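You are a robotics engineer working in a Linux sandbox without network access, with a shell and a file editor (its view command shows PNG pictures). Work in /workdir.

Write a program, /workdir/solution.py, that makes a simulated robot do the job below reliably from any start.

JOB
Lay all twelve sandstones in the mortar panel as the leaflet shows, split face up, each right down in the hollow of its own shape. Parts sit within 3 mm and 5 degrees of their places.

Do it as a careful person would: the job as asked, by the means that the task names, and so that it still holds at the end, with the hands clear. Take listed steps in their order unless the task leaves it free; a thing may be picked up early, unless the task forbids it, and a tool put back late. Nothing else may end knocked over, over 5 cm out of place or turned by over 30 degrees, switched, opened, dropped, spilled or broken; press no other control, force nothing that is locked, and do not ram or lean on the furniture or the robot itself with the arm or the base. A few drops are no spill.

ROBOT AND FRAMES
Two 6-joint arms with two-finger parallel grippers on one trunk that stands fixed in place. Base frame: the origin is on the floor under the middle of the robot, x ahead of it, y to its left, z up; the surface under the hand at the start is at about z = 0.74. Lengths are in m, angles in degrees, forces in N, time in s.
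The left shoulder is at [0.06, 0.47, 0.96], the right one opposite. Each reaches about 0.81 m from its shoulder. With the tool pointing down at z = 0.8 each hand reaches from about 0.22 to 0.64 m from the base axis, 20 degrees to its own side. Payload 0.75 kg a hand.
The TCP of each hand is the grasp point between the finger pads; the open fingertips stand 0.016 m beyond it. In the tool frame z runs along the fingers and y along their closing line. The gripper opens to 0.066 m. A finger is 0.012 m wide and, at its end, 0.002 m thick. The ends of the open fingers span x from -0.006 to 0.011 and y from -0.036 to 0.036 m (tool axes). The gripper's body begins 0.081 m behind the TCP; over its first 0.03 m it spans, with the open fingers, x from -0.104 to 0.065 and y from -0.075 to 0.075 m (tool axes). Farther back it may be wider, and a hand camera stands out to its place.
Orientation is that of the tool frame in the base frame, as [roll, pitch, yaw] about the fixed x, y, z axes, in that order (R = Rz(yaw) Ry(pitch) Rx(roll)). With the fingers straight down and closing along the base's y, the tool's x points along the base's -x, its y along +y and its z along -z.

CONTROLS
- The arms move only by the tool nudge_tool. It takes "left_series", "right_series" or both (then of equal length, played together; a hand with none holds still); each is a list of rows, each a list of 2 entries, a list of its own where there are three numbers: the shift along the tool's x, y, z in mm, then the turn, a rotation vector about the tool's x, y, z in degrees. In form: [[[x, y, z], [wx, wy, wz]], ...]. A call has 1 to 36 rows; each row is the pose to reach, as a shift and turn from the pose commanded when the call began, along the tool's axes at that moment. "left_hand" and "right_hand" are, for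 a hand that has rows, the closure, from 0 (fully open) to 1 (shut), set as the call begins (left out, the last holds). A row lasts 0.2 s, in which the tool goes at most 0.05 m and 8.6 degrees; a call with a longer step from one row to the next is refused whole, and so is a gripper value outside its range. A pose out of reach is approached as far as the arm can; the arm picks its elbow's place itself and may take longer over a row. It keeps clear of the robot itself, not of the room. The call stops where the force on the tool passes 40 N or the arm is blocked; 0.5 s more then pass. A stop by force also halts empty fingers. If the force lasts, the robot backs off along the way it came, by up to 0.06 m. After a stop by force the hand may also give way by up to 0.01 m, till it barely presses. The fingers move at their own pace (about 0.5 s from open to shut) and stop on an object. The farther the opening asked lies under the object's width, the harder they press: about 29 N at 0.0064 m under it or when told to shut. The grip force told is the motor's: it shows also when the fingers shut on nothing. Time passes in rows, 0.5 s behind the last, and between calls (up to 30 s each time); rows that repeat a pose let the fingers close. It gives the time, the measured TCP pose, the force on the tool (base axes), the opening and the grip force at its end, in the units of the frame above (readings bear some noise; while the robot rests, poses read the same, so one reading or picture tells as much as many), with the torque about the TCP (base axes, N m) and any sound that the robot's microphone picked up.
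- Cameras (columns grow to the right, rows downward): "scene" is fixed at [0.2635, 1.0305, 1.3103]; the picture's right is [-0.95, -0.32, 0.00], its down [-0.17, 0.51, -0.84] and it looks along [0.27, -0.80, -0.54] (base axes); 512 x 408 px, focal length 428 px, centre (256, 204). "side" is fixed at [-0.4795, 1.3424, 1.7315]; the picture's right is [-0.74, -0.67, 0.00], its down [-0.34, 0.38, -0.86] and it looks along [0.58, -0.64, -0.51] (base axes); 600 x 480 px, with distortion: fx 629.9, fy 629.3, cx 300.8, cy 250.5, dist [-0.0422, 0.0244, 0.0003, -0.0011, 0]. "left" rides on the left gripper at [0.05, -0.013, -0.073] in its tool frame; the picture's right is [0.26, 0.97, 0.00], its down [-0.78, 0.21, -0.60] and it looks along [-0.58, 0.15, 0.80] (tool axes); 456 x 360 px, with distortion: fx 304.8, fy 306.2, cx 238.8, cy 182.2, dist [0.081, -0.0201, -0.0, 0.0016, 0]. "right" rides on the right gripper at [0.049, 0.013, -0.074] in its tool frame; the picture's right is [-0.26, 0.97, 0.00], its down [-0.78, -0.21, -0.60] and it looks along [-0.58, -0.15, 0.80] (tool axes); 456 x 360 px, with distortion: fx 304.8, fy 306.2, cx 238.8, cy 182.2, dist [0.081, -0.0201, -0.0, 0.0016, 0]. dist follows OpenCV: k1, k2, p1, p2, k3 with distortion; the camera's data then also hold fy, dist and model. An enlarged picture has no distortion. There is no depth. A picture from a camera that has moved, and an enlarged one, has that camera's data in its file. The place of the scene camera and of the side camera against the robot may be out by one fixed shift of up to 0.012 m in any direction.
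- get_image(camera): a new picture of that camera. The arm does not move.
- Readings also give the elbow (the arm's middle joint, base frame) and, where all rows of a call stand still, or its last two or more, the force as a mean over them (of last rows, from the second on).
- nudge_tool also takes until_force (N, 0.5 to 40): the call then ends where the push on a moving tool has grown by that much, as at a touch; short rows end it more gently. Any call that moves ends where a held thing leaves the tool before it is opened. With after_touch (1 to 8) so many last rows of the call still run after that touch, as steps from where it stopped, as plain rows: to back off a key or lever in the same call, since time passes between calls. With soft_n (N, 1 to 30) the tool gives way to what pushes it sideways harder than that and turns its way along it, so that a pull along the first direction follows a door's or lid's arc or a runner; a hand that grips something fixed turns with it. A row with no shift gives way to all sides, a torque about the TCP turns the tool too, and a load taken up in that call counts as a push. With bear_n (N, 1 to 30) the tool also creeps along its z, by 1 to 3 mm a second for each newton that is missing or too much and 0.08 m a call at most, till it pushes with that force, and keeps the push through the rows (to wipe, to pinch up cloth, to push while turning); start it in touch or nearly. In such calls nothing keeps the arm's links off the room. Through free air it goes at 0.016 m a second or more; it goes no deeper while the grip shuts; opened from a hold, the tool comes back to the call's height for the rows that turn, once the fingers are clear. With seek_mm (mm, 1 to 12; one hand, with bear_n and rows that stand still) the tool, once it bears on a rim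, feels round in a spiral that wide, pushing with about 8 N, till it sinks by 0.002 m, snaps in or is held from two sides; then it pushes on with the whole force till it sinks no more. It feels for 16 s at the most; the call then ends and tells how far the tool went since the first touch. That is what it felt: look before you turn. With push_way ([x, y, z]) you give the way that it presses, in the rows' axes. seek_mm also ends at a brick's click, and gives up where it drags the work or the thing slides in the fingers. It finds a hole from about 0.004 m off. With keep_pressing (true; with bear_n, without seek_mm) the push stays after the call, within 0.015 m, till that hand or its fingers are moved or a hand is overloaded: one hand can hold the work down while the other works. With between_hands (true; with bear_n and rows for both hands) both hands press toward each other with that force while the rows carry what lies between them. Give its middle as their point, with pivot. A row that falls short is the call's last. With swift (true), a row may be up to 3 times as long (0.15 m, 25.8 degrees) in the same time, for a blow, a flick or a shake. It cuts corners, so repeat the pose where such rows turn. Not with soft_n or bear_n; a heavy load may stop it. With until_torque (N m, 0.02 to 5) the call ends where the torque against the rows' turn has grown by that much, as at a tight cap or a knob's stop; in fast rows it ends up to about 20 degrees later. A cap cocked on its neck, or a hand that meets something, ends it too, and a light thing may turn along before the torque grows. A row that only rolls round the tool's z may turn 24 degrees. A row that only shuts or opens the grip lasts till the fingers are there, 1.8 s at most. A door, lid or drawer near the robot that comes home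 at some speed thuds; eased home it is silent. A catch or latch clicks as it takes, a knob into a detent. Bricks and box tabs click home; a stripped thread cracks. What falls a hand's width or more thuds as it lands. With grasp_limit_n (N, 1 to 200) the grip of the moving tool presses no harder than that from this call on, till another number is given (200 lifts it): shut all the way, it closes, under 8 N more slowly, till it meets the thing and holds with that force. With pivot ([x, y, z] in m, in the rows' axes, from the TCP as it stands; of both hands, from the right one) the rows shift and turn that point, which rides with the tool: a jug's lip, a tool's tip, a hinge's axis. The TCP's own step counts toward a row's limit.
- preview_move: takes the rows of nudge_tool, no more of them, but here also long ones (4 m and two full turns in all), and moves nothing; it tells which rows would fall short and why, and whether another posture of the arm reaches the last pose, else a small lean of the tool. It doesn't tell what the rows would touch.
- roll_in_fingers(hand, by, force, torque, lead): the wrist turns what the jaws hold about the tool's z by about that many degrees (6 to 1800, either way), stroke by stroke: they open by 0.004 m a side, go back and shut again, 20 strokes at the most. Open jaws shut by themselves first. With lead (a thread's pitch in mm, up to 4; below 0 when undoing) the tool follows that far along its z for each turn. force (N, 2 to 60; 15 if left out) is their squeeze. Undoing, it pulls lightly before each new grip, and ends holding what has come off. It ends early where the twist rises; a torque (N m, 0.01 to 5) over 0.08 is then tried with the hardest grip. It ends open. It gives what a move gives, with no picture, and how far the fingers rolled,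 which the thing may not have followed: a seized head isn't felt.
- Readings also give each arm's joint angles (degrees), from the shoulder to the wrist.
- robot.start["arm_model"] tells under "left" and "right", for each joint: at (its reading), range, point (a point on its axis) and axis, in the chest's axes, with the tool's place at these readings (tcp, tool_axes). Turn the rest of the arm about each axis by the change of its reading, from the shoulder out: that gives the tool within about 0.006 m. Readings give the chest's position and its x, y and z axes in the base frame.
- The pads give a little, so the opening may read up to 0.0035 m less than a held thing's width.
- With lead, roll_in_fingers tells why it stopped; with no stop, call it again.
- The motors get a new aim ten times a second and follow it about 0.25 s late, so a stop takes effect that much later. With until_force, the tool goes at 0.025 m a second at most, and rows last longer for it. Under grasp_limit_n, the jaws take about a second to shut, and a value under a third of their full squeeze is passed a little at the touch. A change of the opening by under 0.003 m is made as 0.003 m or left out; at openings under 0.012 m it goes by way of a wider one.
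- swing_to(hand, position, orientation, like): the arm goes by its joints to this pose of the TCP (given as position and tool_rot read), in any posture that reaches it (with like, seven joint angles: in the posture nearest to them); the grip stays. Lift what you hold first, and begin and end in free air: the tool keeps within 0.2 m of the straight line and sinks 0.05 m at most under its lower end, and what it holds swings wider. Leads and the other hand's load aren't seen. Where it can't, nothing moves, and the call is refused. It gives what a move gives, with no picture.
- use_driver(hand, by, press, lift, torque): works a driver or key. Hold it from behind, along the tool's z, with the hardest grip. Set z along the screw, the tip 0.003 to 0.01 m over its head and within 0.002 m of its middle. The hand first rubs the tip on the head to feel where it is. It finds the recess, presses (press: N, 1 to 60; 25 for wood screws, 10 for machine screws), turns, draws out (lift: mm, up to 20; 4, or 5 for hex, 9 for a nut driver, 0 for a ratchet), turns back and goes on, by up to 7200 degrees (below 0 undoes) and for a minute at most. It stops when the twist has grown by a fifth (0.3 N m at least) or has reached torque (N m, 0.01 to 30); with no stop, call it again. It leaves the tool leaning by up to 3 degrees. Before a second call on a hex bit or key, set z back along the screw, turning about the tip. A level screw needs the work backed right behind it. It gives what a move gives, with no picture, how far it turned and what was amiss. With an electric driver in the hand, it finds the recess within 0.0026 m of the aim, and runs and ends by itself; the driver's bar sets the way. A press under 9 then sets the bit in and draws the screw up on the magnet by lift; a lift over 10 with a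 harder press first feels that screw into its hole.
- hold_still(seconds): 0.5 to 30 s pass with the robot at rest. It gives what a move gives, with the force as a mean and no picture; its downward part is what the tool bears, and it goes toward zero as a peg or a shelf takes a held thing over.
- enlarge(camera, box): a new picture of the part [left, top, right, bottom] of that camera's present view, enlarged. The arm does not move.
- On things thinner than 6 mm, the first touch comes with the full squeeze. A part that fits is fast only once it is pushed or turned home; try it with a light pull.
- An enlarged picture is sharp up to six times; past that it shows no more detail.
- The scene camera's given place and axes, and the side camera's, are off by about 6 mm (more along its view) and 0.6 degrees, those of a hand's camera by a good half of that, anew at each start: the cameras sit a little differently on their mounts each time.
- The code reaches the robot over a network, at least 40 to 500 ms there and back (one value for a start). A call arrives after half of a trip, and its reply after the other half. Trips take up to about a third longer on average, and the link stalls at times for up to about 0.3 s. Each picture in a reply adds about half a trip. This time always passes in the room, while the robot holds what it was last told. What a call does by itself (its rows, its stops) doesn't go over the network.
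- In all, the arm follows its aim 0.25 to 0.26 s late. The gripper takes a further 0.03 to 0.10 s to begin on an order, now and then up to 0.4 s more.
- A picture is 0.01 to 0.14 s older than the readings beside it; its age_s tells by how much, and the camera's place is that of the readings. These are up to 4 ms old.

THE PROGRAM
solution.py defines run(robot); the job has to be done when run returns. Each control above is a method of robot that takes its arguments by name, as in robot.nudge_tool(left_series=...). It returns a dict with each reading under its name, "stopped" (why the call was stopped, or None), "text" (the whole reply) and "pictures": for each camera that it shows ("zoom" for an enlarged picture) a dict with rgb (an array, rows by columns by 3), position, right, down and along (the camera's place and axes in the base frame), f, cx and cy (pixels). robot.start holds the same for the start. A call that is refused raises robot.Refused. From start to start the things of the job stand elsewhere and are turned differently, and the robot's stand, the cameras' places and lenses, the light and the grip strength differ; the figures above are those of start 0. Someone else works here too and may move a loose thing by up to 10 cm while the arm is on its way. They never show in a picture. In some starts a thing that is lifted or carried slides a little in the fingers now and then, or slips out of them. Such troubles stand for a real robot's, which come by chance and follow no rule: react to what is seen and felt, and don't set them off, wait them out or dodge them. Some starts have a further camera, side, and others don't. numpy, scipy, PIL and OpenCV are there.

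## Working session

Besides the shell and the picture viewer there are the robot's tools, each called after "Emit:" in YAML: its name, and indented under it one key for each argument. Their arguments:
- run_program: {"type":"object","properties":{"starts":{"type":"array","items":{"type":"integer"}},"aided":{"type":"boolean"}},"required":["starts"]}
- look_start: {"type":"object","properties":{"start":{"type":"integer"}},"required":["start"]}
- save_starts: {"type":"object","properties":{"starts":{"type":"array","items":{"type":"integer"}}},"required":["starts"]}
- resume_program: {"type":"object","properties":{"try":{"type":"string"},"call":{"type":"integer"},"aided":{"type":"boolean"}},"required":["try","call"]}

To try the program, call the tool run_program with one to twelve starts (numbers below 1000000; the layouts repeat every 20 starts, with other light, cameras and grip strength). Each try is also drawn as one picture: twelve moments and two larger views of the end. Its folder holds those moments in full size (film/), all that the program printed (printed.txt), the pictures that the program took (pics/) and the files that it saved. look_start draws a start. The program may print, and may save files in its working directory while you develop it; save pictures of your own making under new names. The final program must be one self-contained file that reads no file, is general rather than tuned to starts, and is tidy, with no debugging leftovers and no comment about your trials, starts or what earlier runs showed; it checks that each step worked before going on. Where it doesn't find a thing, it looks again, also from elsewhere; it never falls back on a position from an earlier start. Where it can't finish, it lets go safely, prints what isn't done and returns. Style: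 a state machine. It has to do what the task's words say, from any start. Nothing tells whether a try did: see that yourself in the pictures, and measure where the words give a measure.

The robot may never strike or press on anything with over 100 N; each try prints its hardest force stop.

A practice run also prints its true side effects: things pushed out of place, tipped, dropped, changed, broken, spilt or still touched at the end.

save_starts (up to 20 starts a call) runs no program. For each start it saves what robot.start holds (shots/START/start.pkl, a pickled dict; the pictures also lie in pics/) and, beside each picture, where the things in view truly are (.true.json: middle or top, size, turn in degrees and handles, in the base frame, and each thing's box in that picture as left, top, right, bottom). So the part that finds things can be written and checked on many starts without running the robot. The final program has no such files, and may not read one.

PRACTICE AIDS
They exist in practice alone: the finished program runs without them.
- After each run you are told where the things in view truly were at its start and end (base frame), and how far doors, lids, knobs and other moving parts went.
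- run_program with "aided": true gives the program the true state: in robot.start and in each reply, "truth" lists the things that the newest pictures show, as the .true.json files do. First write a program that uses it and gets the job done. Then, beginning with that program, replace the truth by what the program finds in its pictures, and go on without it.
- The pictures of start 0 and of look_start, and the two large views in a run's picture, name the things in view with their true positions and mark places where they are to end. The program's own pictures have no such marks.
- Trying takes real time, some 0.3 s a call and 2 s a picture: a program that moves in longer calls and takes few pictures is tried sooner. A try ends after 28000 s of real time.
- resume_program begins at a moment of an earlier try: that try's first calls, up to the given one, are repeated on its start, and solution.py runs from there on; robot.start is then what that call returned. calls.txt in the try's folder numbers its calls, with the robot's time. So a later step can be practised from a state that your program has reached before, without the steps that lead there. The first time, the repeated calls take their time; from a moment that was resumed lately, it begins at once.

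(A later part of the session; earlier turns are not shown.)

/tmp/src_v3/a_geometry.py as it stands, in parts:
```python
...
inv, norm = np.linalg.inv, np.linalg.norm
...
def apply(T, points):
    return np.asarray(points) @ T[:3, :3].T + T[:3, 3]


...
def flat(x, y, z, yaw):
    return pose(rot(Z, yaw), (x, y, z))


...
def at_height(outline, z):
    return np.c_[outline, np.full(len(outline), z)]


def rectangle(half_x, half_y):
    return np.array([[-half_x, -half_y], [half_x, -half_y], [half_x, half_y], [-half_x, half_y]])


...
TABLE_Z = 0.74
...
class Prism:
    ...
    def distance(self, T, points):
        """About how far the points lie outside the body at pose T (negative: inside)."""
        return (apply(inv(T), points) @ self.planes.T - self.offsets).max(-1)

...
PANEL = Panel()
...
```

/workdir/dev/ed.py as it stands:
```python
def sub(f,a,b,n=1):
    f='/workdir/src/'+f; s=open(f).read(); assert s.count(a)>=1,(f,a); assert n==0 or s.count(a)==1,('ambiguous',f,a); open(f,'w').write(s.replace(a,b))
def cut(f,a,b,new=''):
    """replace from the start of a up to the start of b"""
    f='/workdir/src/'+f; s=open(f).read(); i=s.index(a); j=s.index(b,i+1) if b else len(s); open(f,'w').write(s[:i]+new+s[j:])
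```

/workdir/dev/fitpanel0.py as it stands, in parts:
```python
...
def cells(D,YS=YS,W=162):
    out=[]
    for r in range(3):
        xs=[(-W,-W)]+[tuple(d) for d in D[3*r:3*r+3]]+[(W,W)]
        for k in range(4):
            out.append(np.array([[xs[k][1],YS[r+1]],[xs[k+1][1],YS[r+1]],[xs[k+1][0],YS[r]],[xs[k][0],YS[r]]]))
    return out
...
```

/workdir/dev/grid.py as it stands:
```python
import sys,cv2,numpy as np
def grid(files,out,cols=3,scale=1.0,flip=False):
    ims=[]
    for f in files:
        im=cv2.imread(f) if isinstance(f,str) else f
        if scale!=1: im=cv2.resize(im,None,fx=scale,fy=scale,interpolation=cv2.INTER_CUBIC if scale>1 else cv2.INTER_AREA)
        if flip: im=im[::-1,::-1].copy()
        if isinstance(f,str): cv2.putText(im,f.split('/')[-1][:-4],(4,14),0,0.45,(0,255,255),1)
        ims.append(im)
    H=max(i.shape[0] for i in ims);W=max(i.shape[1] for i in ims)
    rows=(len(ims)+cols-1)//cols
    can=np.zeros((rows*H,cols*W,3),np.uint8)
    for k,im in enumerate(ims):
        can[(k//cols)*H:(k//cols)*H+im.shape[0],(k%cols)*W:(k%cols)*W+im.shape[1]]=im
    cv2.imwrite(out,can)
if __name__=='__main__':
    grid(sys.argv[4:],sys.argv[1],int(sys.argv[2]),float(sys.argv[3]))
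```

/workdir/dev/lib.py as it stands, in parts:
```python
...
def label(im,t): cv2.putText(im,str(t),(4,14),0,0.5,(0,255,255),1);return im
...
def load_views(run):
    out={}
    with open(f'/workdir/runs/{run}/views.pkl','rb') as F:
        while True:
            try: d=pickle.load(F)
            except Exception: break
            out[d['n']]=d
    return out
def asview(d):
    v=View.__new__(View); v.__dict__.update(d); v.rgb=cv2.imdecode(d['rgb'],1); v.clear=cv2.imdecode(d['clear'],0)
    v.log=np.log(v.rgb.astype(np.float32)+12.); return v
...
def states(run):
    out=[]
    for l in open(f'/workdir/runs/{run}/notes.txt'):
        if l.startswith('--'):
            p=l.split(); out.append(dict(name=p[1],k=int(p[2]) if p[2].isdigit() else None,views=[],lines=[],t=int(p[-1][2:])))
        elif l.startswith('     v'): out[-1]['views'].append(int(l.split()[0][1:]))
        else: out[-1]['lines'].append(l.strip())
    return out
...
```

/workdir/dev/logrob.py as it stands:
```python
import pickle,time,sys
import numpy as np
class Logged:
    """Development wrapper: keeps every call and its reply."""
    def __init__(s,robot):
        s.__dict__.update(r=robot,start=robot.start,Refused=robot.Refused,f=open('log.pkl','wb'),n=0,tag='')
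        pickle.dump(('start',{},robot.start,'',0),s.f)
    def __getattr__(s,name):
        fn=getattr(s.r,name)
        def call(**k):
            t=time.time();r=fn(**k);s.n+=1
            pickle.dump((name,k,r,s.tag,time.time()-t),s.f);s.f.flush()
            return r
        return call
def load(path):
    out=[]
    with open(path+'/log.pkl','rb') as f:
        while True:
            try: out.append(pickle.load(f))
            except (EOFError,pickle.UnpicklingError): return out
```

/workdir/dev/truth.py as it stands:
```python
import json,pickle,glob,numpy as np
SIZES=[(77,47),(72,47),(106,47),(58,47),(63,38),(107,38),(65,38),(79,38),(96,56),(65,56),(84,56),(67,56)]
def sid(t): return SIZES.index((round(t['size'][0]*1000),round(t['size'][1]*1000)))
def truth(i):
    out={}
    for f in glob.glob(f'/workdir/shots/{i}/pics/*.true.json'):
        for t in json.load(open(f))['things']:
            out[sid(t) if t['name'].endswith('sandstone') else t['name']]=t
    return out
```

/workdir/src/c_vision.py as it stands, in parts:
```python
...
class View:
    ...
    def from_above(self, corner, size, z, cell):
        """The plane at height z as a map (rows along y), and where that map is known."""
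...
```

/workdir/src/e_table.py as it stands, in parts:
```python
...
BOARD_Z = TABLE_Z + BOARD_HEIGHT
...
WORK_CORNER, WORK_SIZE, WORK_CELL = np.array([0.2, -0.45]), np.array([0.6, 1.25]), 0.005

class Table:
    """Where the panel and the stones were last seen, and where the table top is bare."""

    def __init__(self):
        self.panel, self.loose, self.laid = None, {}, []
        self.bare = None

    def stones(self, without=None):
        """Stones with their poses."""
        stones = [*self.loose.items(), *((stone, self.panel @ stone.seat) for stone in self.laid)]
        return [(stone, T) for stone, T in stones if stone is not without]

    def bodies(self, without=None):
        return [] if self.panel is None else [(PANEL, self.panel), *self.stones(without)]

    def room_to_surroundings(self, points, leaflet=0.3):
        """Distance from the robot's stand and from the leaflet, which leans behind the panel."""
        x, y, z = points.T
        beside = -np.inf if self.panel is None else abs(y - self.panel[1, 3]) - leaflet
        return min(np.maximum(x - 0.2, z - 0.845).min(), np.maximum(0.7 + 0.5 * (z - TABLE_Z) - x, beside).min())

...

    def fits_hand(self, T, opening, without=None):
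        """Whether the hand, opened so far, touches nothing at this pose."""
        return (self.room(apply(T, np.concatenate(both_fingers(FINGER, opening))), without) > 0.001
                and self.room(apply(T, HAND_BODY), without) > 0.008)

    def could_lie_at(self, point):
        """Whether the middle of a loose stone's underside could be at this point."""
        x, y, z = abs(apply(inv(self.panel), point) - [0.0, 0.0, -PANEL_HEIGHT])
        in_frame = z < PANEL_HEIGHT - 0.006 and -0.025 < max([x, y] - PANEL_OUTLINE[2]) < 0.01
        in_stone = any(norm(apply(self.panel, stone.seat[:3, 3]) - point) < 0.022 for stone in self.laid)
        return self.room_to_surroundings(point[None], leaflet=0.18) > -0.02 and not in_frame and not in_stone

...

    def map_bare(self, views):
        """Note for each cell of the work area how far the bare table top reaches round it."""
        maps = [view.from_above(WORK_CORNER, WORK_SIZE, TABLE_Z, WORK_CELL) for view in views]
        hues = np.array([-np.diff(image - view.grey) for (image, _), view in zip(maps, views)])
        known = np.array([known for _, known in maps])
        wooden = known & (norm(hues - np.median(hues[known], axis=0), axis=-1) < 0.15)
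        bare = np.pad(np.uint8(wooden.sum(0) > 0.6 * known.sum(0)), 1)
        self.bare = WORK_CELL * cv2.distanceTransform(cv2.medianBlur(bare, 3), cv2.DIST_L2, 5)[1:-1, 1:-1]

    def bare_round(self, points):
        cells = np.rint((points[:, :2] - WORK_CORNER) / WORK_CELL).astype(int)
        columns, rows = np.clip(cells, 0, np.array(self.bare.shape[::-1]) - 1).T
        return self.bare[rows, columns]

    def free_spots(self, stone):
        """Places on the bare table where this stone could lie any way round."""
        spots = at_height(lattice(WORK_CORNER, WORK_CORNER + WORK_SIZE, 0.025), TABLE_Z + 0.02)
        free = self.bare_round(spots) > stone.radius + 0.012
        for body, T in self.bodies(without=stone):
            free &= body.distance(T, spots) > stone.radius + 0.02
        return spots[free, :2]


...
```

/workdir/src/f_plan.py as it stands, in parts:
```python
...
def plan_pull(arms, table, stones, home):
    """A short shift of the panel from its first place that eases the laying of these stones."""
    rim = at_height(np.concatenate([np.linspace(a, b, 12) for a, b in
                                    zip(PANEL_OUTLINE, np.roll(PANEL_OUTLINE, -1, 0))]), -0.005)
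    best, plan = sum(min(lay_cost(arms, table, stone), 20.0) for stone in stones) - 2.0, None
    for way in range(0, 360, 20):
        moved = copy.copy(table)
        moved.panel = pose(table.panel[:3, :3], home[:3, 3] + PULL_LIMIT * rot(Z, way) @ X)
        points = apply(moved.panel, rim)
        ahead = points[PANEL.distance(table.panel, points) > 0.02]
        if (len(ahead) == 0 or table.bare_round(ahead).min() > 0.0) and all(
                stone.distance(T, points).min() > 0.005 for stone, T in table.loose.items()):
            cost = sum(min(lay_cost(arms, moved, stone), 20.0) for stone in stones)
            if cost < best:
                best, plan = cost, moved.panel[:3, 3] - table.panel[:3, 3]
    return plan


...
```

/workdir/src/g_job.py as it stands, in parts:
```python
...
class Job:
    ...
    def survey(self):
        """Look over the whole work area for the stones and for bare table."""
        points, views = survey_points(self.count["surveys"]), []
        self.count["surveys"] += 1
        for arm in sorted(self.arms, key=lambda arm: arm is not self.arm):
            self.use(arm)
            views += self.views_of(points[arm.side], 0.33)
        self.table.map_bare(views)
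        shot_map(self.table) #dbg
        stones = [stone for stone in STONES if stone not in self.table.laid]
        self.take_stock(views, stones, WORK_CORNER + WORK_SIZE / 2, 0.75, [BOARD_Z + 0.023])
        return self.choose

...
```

```bash
cd /workdir; grep -v "^     v" runs/019_start34/notes.txt | cut -c1-220
```

```text
-- test 0 right t=324
   found 4 0.87 [ 540.  -299.5  751.3] yaw 20 tilt 2
   DRAG 4 pt [ 540.  -299.5  776.9] r 509.73792349710925 q [19.1 44.1 74.5  0.1 62.8 -2. ] move (-0.05, 0) pitch 0 press 0.016
   down [0.2 0.1 2.5] [-13.1, -4.8, 25.1]
   at [14.5 -0.6  2.9] [9.9, 1.9, 8.5] [19.4 40.  81.9  0.  56.4 -0.9]
   at [15.5  0.2  2.9] [10.3, 2.1, 8.4] [20.5 36.1 89.4 -0.1 52.3  0.2]
   found 4 0.85 [ 516.3 -298.2  751.1] yaw 20 tilt 0
   RESULT [-23.7   1.3  -0.2] 0.010960845344101244 0.0
   found 4 0.89 [ 515.2 -298.4  752.2] yaw 19 tilt 0
   DRAG 4 pt [ 515.2 -298.4  777.8] r 486.79720473532507 q [20.2 40.  82.3  0.1 59.  -2. ] move (0, 0.05) pitch 0 press 0.012
   down [-0.2 -0.8  1.6] [-8.8, -3.1, 21.9]
   at [ 14.7 -10.5   1.6] [-9.5, -9.4, 18.8] [21.2 41.4 79.2 -0.3 58.2  0.3]
   at [ 14.8 -17.7   2. ] [-5.4, -8.7, 14.0] [23.2 43.2 75.6 -0.7 60.9  3. ]
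   found 4 0.91 [ 526.6 -259.2  751.4] yaw 19 tilt 0
   RESULT [11.4 39.3 -0.8] -0.13282910586346475 0.0
   found 4 0.87 [ 525.9 -259.3  751.7] yaw 19 tilt 0
   DRAG 4 pt [ 525.9 -259.3  777.3] r 511.67058354403093 q [23.8 35.8 91.9  0.1 38.7 -2. ] move (0, -0.05) pitch 15 press 0.012
   down [5.4 1.8 2.3] [-5.8, -3.5, 19.8]
   at [ 5.7 26.9  2.4] [0.2, 7.5, 22.1] [23.3 35.2 93.   2.  35.3 -5.6]
   at [ 3.5  0.7 -3.6] [2.9, 0.1, 0.3] [ 18.   33.7  97.2   2.7  34.6 -10.1]
   found 4 0.89 [ 527.3 -270.8  751.1] yaw 22 tilt 0
   RESULT [  1.4 -11.5  -0.6] 2.313985664307353 0.0
   found 10 0.88 [ 630.9 -284.2  750.8] yaw 114 tilt 2
   DRAG 10 pt [ 630.9 -284.2  777.4] r 600.7564545633667 q [17.5 42.4 85.7  0.4 18.3 -2.3] move (-0.04, 0) pitch 35 press 0.012
   down [4.6 1.5 3.5] [-10.0, -3.4, 14.9]
   at [10.1 -0.5  3.4] [6.5, 1.1, 2.8] [17.9 40.1 90.6 -1.2 13.3 -0.3]
   at [10.6 -2.5  3.7] [6.9, 0.7, 2.8] [18.6 37.4 96.2 -5.7 10.4  4.8]
   found 10 0.88 [ 629.3 -281.   750.6] yaw 114 tilt 3
   RESULT [-1.6  3.2 -0.2] -0.25316649985546746 0.0
   found 10 0.85 [ 629.7 -280.5  750.5] yaw 114 tilt 4
   DRAG 10 pt [ 628.3 -281.6  777.1] r 599.0289841191229 q [17.9 43.6 81.1  0.3 26.7 -2.1] move (0.02, -0.04) pitch 30 press 0.018
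   down [6.9 3.  3.6] [-11.3, -3.9, 19.2]
   at [ 3.7 21.4  3.5] [-11.4, 0.6, 14.3] [17.1 44.7 79.1  3.7 25.2 -7.2]
   at [ 2.4 30.3  3.8] [-9.5, 3.2, 14.6] [ 15.4  45.5  77.7   7.5  25.6 -12.5]
   found 10 0.88 [ 650.8 -292.1  749.8] yaw 111 tilt 4
   RESULT [ 21.1 -11.6  -0.7] -3.116930382521872 3.5519385886020536
   found 0 0.82 [ 673.3 -149.8  748.8] yaw -88 tilt 25
   DRAG 0 pt [ 674.2 -175.3  777.5] r 681.5935773310499 q [25.2 54.1 66.1  0.5 17.1 -2.3] move (0, -0.04) pitch 44 press 0.012
   down [4.8 3.5 1. ] [-3.8, -1.1, 5.3]
   at [  0.    1.5 -12.7] [8.1, 3.3, -4.6] [23.4 54.1 69.1  5.6 14.  -8.9]
   at [ -0.7  -0.3 -14. ] [8.2, 3.5, -3.6] [ 21.3  52.7  72.3  13.1  12.7 -17.7]
   found 0 0.82 [ 673.6 -148.4  748. ] yaw -88 tilt 24
   RESULT [ 0.3  1.5 -0.8] -0.2692780732114102 24.433014001592497
   found 0 0.72 [ 670.6 -149.1  748.1] yaw -88 tilt 26
   DRAG 0 pt [ 672.6 -173.4  777.8] r 680.9494603921769 q [25.4 54.  66.3  0.5 17.  -2.3] move (0.03, -0.02) pitch 44 press 0.012
   down [ 7.  -1.3  0.6] [-4.3, -2.6, 5.7]
   at [ 3.9 -0.7 -5.1] [-6.4, -2.6, 5.6] [23.6 56.9 62.   4.  17.5 -7.3]
   at [  0.3   0.9 -11.5] [-8.3, -2.9, 2.3] [ 22.2  59.5  57.4   7.5  20.4 -11.7]
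   found 0 0.81 [ 673.6 -149.3  744.4] yaw -89 tilt 23
   RESULT [ 3.  -0.3 -3.7] -0.29164826929223864 22.89002384905502
   found 0 0.78 [ 672.5 -148.6  748.3] yaw -89 tilt 25
   DRAG 0 pt [ 673.5 -173.9  777.2] r 681.5465025232718 q [25.3 54.2 66.1  0.5 17.1 -2.3] move (0, -0.04) pitch 44 press 0.012
   down [ 7.6 -1.5  0.5] [-2.4, -2.9, 6.4]
   at [ -0.2   0.7 -12.7] [6.8, 3.7, -3.4] [ 23.4  54.1  69.2   7.   14.  -10.5]
   at [ -1.   1. -14.] [8.1, 2.2, -4.2] [ 21.5  52.7  72.3  13.9  12.8 -18.8]
   found 0 0.81 [ 674.  -148.5  747.8] yaw -88 tilt 24
   RESULT [ 1.4  0.2 -0.5] 0.38866273506914695 23.799542390215112
```

```bash
cd /workdir/dev; grep -n "def from_above" -A16 ../src/c_vision.py; cat > t_leaf.py <<'E'
from lib import *
import os,warnings
ims=[]
for d in sorted(glob.glob('/workdir/runs/01[157]_*')):
    r=os.path.basename(d); S=[s for s in states(r) if s['name']=='survey']
    if not S: continue
    V=load_views(r); views=[asview(V[n]) for n in S[0]['views']]
    maps = [view.from_above(WORK_CORNER, WORK_SIZE, TABLE_Z, WORK_CELL) for view in views]
    hues = np.array([-np.diff(image - view.grey) for (image, _), view in zip(maps, views)])
    known = np.array([known for _, known in maps])
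    h=np.nanmedian(np.where(known[...,None],hues,np.nan),0)
    tr=truth(int(r[9:])%20); py=tr['mortar panel']['centre'][1]
    row=int((py-WORK_CORNER[1])/WORK_CELL)
    paper=(known&(norm(hues-[0,0.03],axis=-1)<0.1)).sum(0)>0.5*known.sum(0)
    y,x=(np.argwhere(paper)*WORK_CELL+WORK_CORNER[::-1]).T
    b=x>.68; front=np.percentile(x[b],2); foot=y[b&(x<front+.025)]
    lo,hi=np.percentile(foot,(1,99))
    print(r,'n',b.sum(),'front %.3f y %.3f %.3f len %.3f mid-panel %.3f'%(front,lo,hi,hi-lo,(hi+lo)/2-py),'hue',np.nanmedian(h[row-30:row+30,107:110].reshape(-1,2),0))
    ims.append(np.uint8(paper*255)[:,60:]); ims.append(np.full((len(paper),2),128,np.uint8))
cv2.imwrite('/workdir/view/top.png',np.hstack(ims))
E
python t_leaf.py 2>/dev/null
```

```text
50:    def from_above(self, corner, size, z, cell):
51-        """The plane at height z as a map (rows along y), and where that map is known."""
52-        plane = np.array([[cell, 0, corner[0]], [0, cell, corner[1]], [0, 0, z], [0, 0, 1]])
53-        lens = np.array([[self.f, 0, self.centre[0]], [0, self.f, self.centre[1]], [0, 0, 1]])
54-        H = lens @ inv(self.camera)[:3] @ plane
55-        shape = tuple(int(round(s / cell)) for s in size)
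56-        flags = cv2.INTER_LINEAR | cv2.WARP_INVERSE_MAP
57-        fine = H @ np.array([[0.5, 0, -0.25], [0, 0.5, -0.25], [0, 0, 1]])
58-        image = cv2.warpPerspective(self.log, fine, (2 * shape[0], 2 * shape[1]), flags=flags,
59-                                    borderMode=cv2.BORDER_REPLICATE)
60-        known = cv2.warpPerspective(self.clear, H, shape, flags=flags) > 0
61-        columns, rows = np.meshgrid(np.arange(shape[0]), np.arange(shape[1]))
62-        ahead = H[2, 0] * columns + H[2, 1] * rows + H[2, 2] > 0.01
63-        return cv2.resize(image, shape, interpolation=cv2.INTER_AREA), known & ahead
64-
65-
66-EDGE_CONTRAST = np.array([0.10, 0.06, 0.022, 0.022, 0.022, 0.2])  # per kind: what counts as a clear edge
011_start1 n 761 front 0.730 y -0.015 0.402 len 0.417 mid-panel 0.008 hue [-0.02 -0.04]
011_start10 n 778 front 0.710 y 0.025 0.445 len 0.420 mid-panel 0.045 hue [-0.01 -0.05]
011_start13 n 762 front 0.715 y 0.039 0.420 len 0.381 mid-panel 0.013 hue [-0.01 -0.04]
011_start14 n 759 front 0.720 y -0.075 0.335 len 0.410 mid-panel 0.000 hue [-0.   -0.04]
011_start3 n 814 front 0.715 y -0.020 0.395 len 0.415 mid-panel 0.048 hue [-0.01 -0.04]
011_start4 n 837 front 0.720 y -0.060 0.350 len 0.410 mid-panel 0.030 hue [-0.02 -0.04]
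011_start5 n 751 front 0.715 y 0.020 0.440 len 0.420 mid-panel 0.013 hue [-0.01 -0.05]
011_start6 n 803 front 0.695 y -0.030 0.380 len 0.410 mid-panel 0.045 hue [0.11 0.08]
011_start7 n 718 front 0.710 y -0.070 0.339 len 0.409 mid-panel -0.003 hue [ 0.   -0.05]
011_start8 n 757 front 0.725 y -0.100 0.310 len 0.410 mid-panel 0.050 hue [-0.01 -0.06]
015_start11 n 779 front 0.715 y 0.005 0.410 len 0.405 mid-panel -0.003 hue [-0.03 -0.05]
015_start12 n 771 front 0.735 y -0.090 0.325 len 0.415 mid-panel -0.018 hue [-0.   -0.04]
015_start16 n 729 front 0.710 y -0.075 0.279 len 0.354 mid-panel -0.078 hue [-0.01 -0.04]
015_start17 n 822 front 0.710 y -0.029 0.375 len 0.404 mid-panel -0.007 hue [-0.   -0.03]
015_start18 n 814 front 0.705 y 0.085 0.492 len 0.407 mid-panel 0.006 hue [ 0.03 -0.02]
015_start19 n 733 front 0.715 y -0.115 0.300 len 0.415 mid-panel -0.041 hue [-0.01 -0.04]
015_start9 n 938 front 0.705 y 0.036 0.434 len 0.398 mid-panel 0.055 hue [-0.01 -0.03]
017_start15 n 818 front 0.705 y -0.061 0.330 len 0.391 mid-panel -0.005 hue [-0.02 -0.03]
017_start20 n 810 front 0.725 y -0.050 0.365 len 0.415 mid-panel -0.034 hue [-0.02 -0.04]
017_start21 n 757 front 0.730 y -0.010 0.402 len 0.412 mid-panel 0.010 hue [-0.01 -0.03]
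017_start22 n 833 front 0.723 y 0.025 0.445 len 0.420 mid-panel 0.055 hue [-0.   -0.03]
017_start23 n 862 front 0.715 y -0.015 0.390 len 0.405 mid-panel 0.048 hue [-0.01 -0.03]
017_start26 n 949 front 0.695 y -0.036 0.370 len 0.406 mid-panel 0.037 hue [0.04 0.01]
017_start33 n 786 front 0.715 y 0.111 0.408 len 0.297 mid-panel 0.043 hue [-0.01 -0.05]
017_start34 n 762 front 0.720 y -0.080 0.335 len 0.415 mid-panel -0.003 hue [-0.01 -0.04]
```

View /workdir/view/top.png

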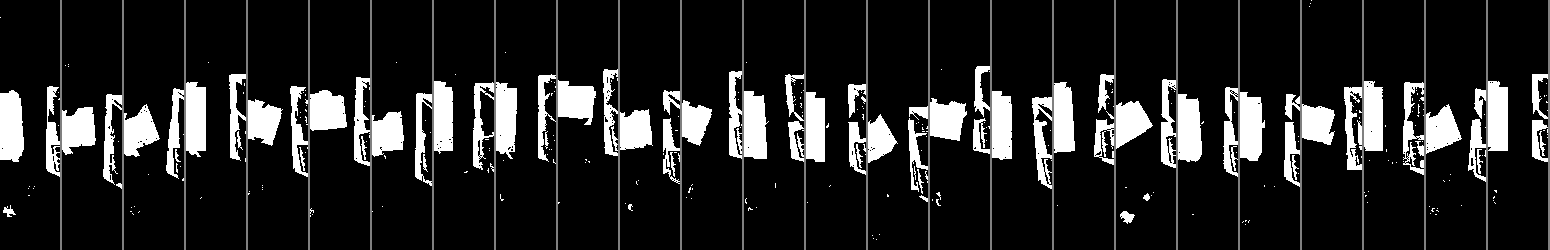

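```bash
cd /workdir; ls view | tr '\n' ' ' | cut -c1-1500; ls runs/002*/pics runs/003*/pics | head -40 | tr '\n' ' '
```

```text
a.jpg a.png a2.png b.png calobs.pkl cases.pkl groups.pkl insp.pkl m0.png m12.png m16.png m4.png m8.png o1.txt o2.txt old.pkl sc.png sh.jpg top.jpg top.png tr.pkl truth.txt 
runs/002_start2/pics: 000_left.json 000_left.png 000_right.json 000_right.png 000_scene.json 000_scene.png 000_side.json 000_side.png 001_zoom.json 001_zoom.png 002_zoom.json 002_zoom.png 003_zoom.json 003_zoom.png 004_zoom.json 004_zoom.png 005_zoom.json 005_zoom.png 006_zoom.json 006_zoom.png 007_left.json 007_left.png 009_zoom.json 009_zoom.png 014_zoom.json 014_zoom.png  runs/003_start2/pics: 000_left.json 000_left.png 000_right.json 000_right.png 000_scene.json 000_scene.png 000_side.json 000_side.png 002_zoom.json 002_zoom.png 004_zoom.json 
```

```bash
cd /workdir/dev; python - <<'E'
from lib import *
import json
ims=[cv2.imread(f) for f in sorted(glob.glob('/workdir/runs/002_start2/pics/*_zoom.png'))]
print(len(ims))
ims=[cv2.resize(i,(400,316)) for i in ims]
for k,i in enumerate(ims): label(i,k)
grid(ims[:12],'/workdir/view/a.jpg',4)
E
```

```text
8
```

View /workdir/view/a.jpg

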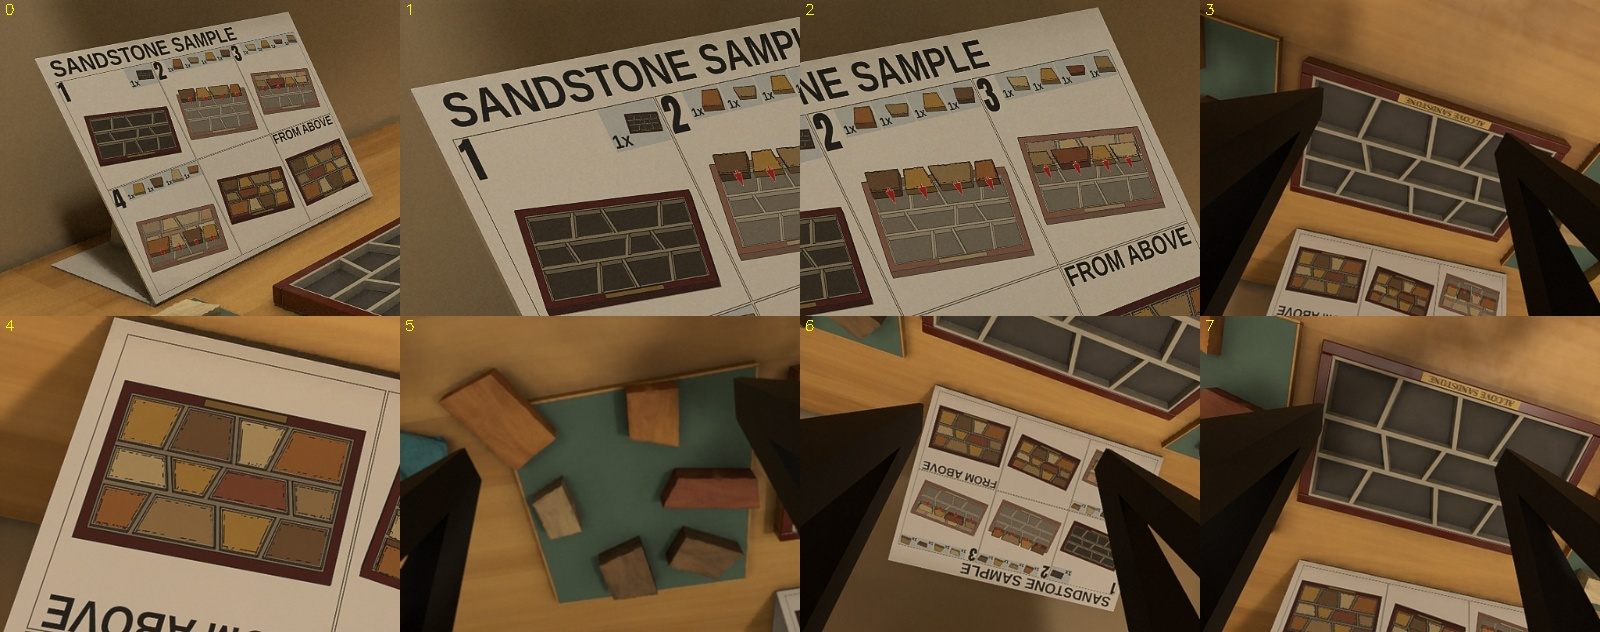

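```bash
cd /workdir/dev; rm -rf /tmp/src_v4; cp -r ../src /tmp/src_v4; cat ed.py; cat > t_green.py <<'E'
from lib import *
import os,warnings
ims=[]
for d in sorted(glob.glob('/workdir/runs/01[157]_*')):
    r=os.path.basename(d); S=[s for s in states(r) if s['name']=='survey']
    if not S: continue
    V=load_views(r); views=[asview(V[n]) for n in S[0]['views']]
    maps = [view.from_above(WORK_CORNER, WORK_SIZE, TABLE_Z, WORK_CELL) for view in views]
    hues = np.array([-np.diff(image - view.grey) for (image, _), view in zip(maps, views)])
    known = np.array([known for _, known in maps])
    h=np.nanmedian(np.where(known[...,None],hues,np.nan),0)
    tr=truth(int(r[9:])%20); b=tr.get('second stone board',dict(centre=[.53,-.155],yaw=-90))
    g=h[...,0]<-.15; rows=np.arange(len(g))[:,None]*WORK_CELL+WORK_CORNER[1]
    print(r,np.median(h[g&(rows>-.3)],0),np.median(h[g&(rows<-.42)],0))
    green=cv2.medianBlur(np.uint8((known&(norm(hues-[-.27,.06],axis=-1)<.15)).sum(0)>.3*known.sum(0)),3)
    im=cv2.resize(np.dstack([green*255]*3),None,fx=2,fy=2,interpolation=0)
    o=apply(flat(*b['centre'][:2],0,b['yaw']),at_height(rectangle(.128,.143),0))[:,:2]
    cv2.polylines(im,[np.int32(((o-WORK_CORNER)/WORK_CELL+.5)*2)],True,(0,0,255),1)
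    ims.append(im[:,50:220])
grid(ims,'/workdir/view/top.png',9)
E
python t_green.py 2>/dev/null
```

```text
def sub(f,a,b,n=1):
    f='/workdir/src/'+f; s=open(f).read(); assert s.count(a)>=1,(f,a); assert n==0 or s.count(a)==1,('ambiguous',f,a); open(f,'w').write(s.replace(a,b))
def cut(f,a,b,new=''):
    """replace from the start of a up to the start of b"""
    f='/workdir/src/'+f; s=open(f).read(); i=s.index(a); j=s.index(b,i+1) if b else len(s); open(f,'w').write(s[:i]+new+s[j:])
011_start1 [-0.24  0.04] [-0.4  -0.12]
011_start10 [-0.23  0.03] [-0.39 -0.13]
011_start13 [-0.23  0.04] [-0.4  -0.12]
011_start14 [-0.23  0.04] [-0.35 -0.08]
011_start3 [-0.24  0.04] [-0.42 -0.11]
011_start4 [-0.25  0.05] [-0.39 -0.1 ]
011_start5 [-0.23  0.03] [-0.4  -0.12]
011_start6 [-0.22  0.05] [-0.36 -0.09]
011_start7 [-0.23  0.02] [-0.46 -0.15]
011_start8 [-0.24  0.02] [-0.28 -0.09]
015_start11 [-0.21  0.05] [-0.41 -0.1 ]
015_start12 [-0.23  0.03] [-0.46 -0.13]
015_start16 [-0.23  0.04] [-0.4  -0.11]
015_start17 [-0.23  0.04] [-0.42 -0.12]
015_start18 [-0.23  0.03] [-0.44 -0.14]
015_start19 [-0.23  0.04] [-0.44 -0.14]
015_start9 [-0.23  0.05] [-0.42 -0.1 ]
017_start15 [-0.25  0.04] [-0.49 -0.14]
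017_start20 [-0.25  0.04] [-0.43 -0.12]
017_start21 [-0.24  0.04] [-0.4  -0.11]
017_start22 [-0.23  0.04] [-0.39 -0.12]
017_start23 [-0.23  0.04] [-0.46 -0.15]
017_start26 [-0.24  0.03] [-0.36 -0.11]
017_start33 [-0.23  0.04] [-0.43 -0.12]
017_start34 [-0.23  0.04] [-0.37 -0.08]
```

View /workdir/view/top.png

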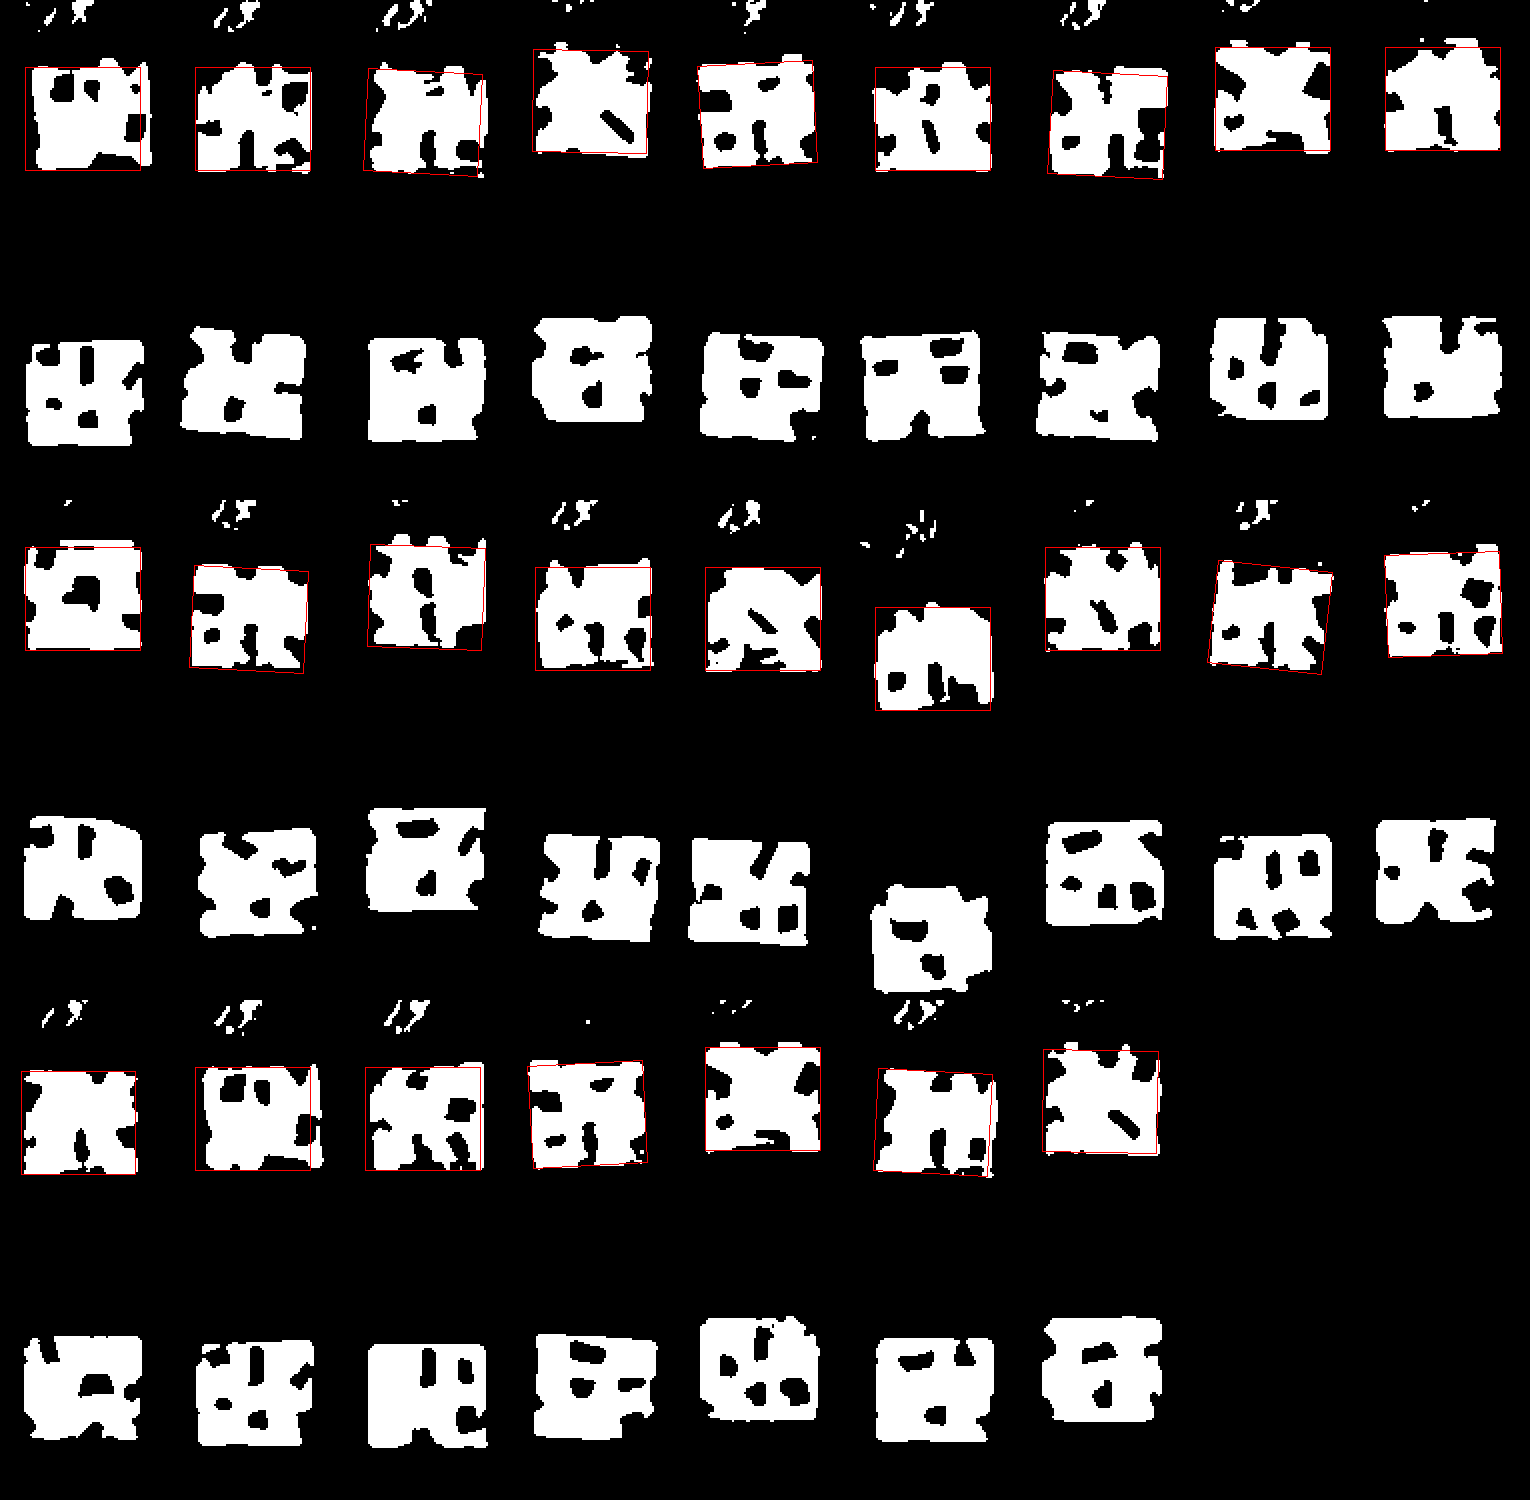

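```bash
cd /workdir/dev; python - <<'E'
from ed import *
f='e_table.py'
cut(f,'class Table:','    def stones(','''class Table:
    """Where the panel, the stones and the leaflet were last seen, and maps of what lies under them."""

    def __init__(self):
        self.panel, self.loose, self.laid = None, {}, []
        self.leaflet = None       # x of its foot, y of its middle and half its width
        self.bare = None          # how far the bare table top reaches round each cell
        self.ground = np.full(np.rint(WORK_SIZE[::-1] / WORK_CELL).astype(int), BOARD_Z)

''')
cut(f,'    def room_to_surroundings','    def fits_hand','''    def room_to_surroundings(self, points):
        """Distance from the robot's stand and from the leaflet, which leans behind the panel."""
        x, y, z = points.T
        foot, middle, half = self.leaflet or (0.7, 0.0, np.inf)
        return min(np.maximum(x - 0.2, z - 0.845).min(),
                   np.maximum(foot + 0.5 * (z - TABLE_Z) - x, abs(y - middle) - half).min())

    def room(self, points, without=None):
        """How far the nearest of the points is from anything that they should not touch."""
        middle, spread = points.mean(0), norm(np.ptp(points, axis=0))
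        gaps = [body.distance(T, points).min() - 0.001 * (body is not PANEL) for body, T in self.bodies(without)
                if body is PANEL or norm(T[:3, 3] - middle) < spread + 0.07]
        seen_low = max(TABLE_Z - self.loose[without][2, 3], 0.0) if without in self.loose else 0.0
        height = (points[:, 2] + seen_low - on_map(self.ground, points)).min()
        return min(height, self.room_to_surroundings(points), *gaps)

''')
sub(f,'point[None], leaflet=0.18)','point[None])')
cut(f,'    def map_bare','    def free_spots','''    def draw_maps(self, views):
        """Tell by their hues where the bare wood, the green boards and the white leaflet are."""
        maps = [view.from_above(WORK_CORNER, WORK_SIZE, TABLE_Z, WORK_CELL) for view in views]
        hues = np.array([-np.diff(image - view.grey) for (image, _), view in zip(maps, views)])
        known = np.array([known for _, known in maps])

        def coloured(hue, tolerance, share):
            votes = (known & (norm(hues - hue, axis=-1) < tolerance)).sum(0)
            return cv2.medianBlur(np.uint8(votes > share * known.sum(0)), 3)

        wood = np.pad(coloured(np.median(hues[known], axis=0), 0.15, 0.6), 1)
        self.bare = WORK_CELL * cv2.distanceTransform(wood, cv2.DIST_L2, 5)[1:-1, 1:-1]
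        self.ground[:] = TABLE_Z
        for patch in cv2.findContours(coloured(BOARD_HUE, 0.15, 0.3), cv2.RETR_EXTERNAL, cv2.CHAIN_APPROX_SIMPLE)[0]:
            cv2.fillConvexPoly(self.ground, np.int32(np.rint(cv2.boxPoints(cv2.minAreaRect(patch)))), BOARD_Z)
        white = np.argwhere(coloured((0.0, 0.0), 0.1, 0.5))[:, ::-1] * WORK_CELL + WORK_CORNER
        x, y = white[(white[:, 0] > 0.68) & (abs(white[:, 1] - self.panel[1, 3]) < 0.32)].T
        if len(x) > 200:
            foot = np.percentile(x, 2)
            right, left = np.percentile(y[x < foot + 0.04], (1, 99))
            self.leaflet = foot - 0.008, (right + left) / 2, max(0.425 - (left - right) / 2, 0.215)

''')
sub(f,'self.bare_round(spots)','on_map(self.bare, spots)')
sub(f,'''

class Table:''','''BOARD_HUE = (-0.25, 0.06)          # log of red over green and of green over blue


def on_map(cells, points):
    """What a map of the work area holds under each of the points."""
    indices = np.rint((points[:, :2] - WORK_CORNER) / WORK_CELL).astype(int)
    columns, rows = np.clip(indices, 0, np.array(cells.shape[::-1]) - 1).T
    return cells[rows, columns]


class Table:''')
sub('g_job.py','self.table.map_bare(views)','self.table.draw_maps(views)')
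sub('f_plan.py','table.bare_round(ahead)','on_map(table.bare, ahead)')
E
grep -n "floor\|bare_round" ../src/*.py | cut -c1-170; sed -n 1,22p ../src/e_table.py; cat fake.py | head -40
```

```text
../src/c_vision.py:104:        self.floor = np.hypot(np.hypot(0.35, EDGE_SPREAD[self.kind] * self.scale), rough * (self.kind == TOP_EDGE))
../src/c_vision.py:154:        spread = np.hypot(self.floor, blur * self.scale)
../src/d_arm.py:207:    floor = inv(weights(0.1, 0.0006))
../src/d_arm.py:209:             np.linalg.cholesky(inv(inv(fit.info + weights(10.0, 0.1)) + floor)).T) for view, fit in sightings]
../src/f_plan.py:174:        upright = hand_pose((0.0, 0.0, max(top - depth, table.floor(stone) + 0.007)), heading + aside, pitch)
../src/f_plan.py:200:            cost += 2.0 * ((table.bare_round(end[None, :3, 3])[0] > 0.0) != (end[2, 3] < TABLE_Z + 0.006))
../src/g_job.py:69:        floor, pace = (TRAVEL_Z, FAST) if self.hold is None else (CARRY_Z, CARRY)
../src/g_job.py:70:        rise, fall = (max(floor - apply(U, extent)[:, 2].min(), 0.0) for U in (arm.hand, T))
../src/g_job.py:76:            if self.table.room_to_surroundings(swept) > 0.0 and swept[:, 2].min() > floor - 0.008:
# ---------------------------------------------------------------------------------------------
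# What is on the table
# ---------------------------------------------------------------------------------------------

BOARD_Z = TABLE_Z + BOARD_HEIGHT
TRAVEL_Z, CARRY_Z = 0.83, 0.808    # lowest point of the hand on its way, empty and with a stone
WORK_CORNER, WORK_SIZE, WORK_CELL = np.array([0.2, -0.45]), np.array([0.6, 1.25]), 0.005
BOARD_HUE = (-0.25, 0.06)          # log of red over green and of green over blue


def on_map(cells, points):
    """What a map of the work area holds under each of the points."""
    indices = np.rint((points[:, :2] - WORK_CORNER) / WORK_CELL).astype(int)
    columns, rows = np.clip(indices, 0, np.array(cells.shape[::-1]) - 1).T
    return cells[rows, columns]


class Table:
    """Where the panel, the stones and the leaflet were last seen, and maps of what lies under them."""

    def __init__(self):
        self.panel, self.loose, self.laid = None, {}, []
from lib import *
class FakeRobot:
    def __init__(s,i): s.start=pickle.load(open(f'/workdir/shots/{i}/start.pkl','rb'))
def arms(i=0):
    A=[Arm(FakeRobot(i),s) for s in('left','right')]
    for a in A: a.q=a.joints_for(a.home)
    return A
def survey(d):
    D=pickle.load(open(f'/workdir/runs/{d}/views.pkl','rb'));V=[]
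    for x in D['views']:
        v=View.__new__(View);v.__dict__.update(x);v.log=np.log(v.rgb.astype(np.float32)+12);V.append(v)
    return D['P'],V,truth(D['layout'])
```

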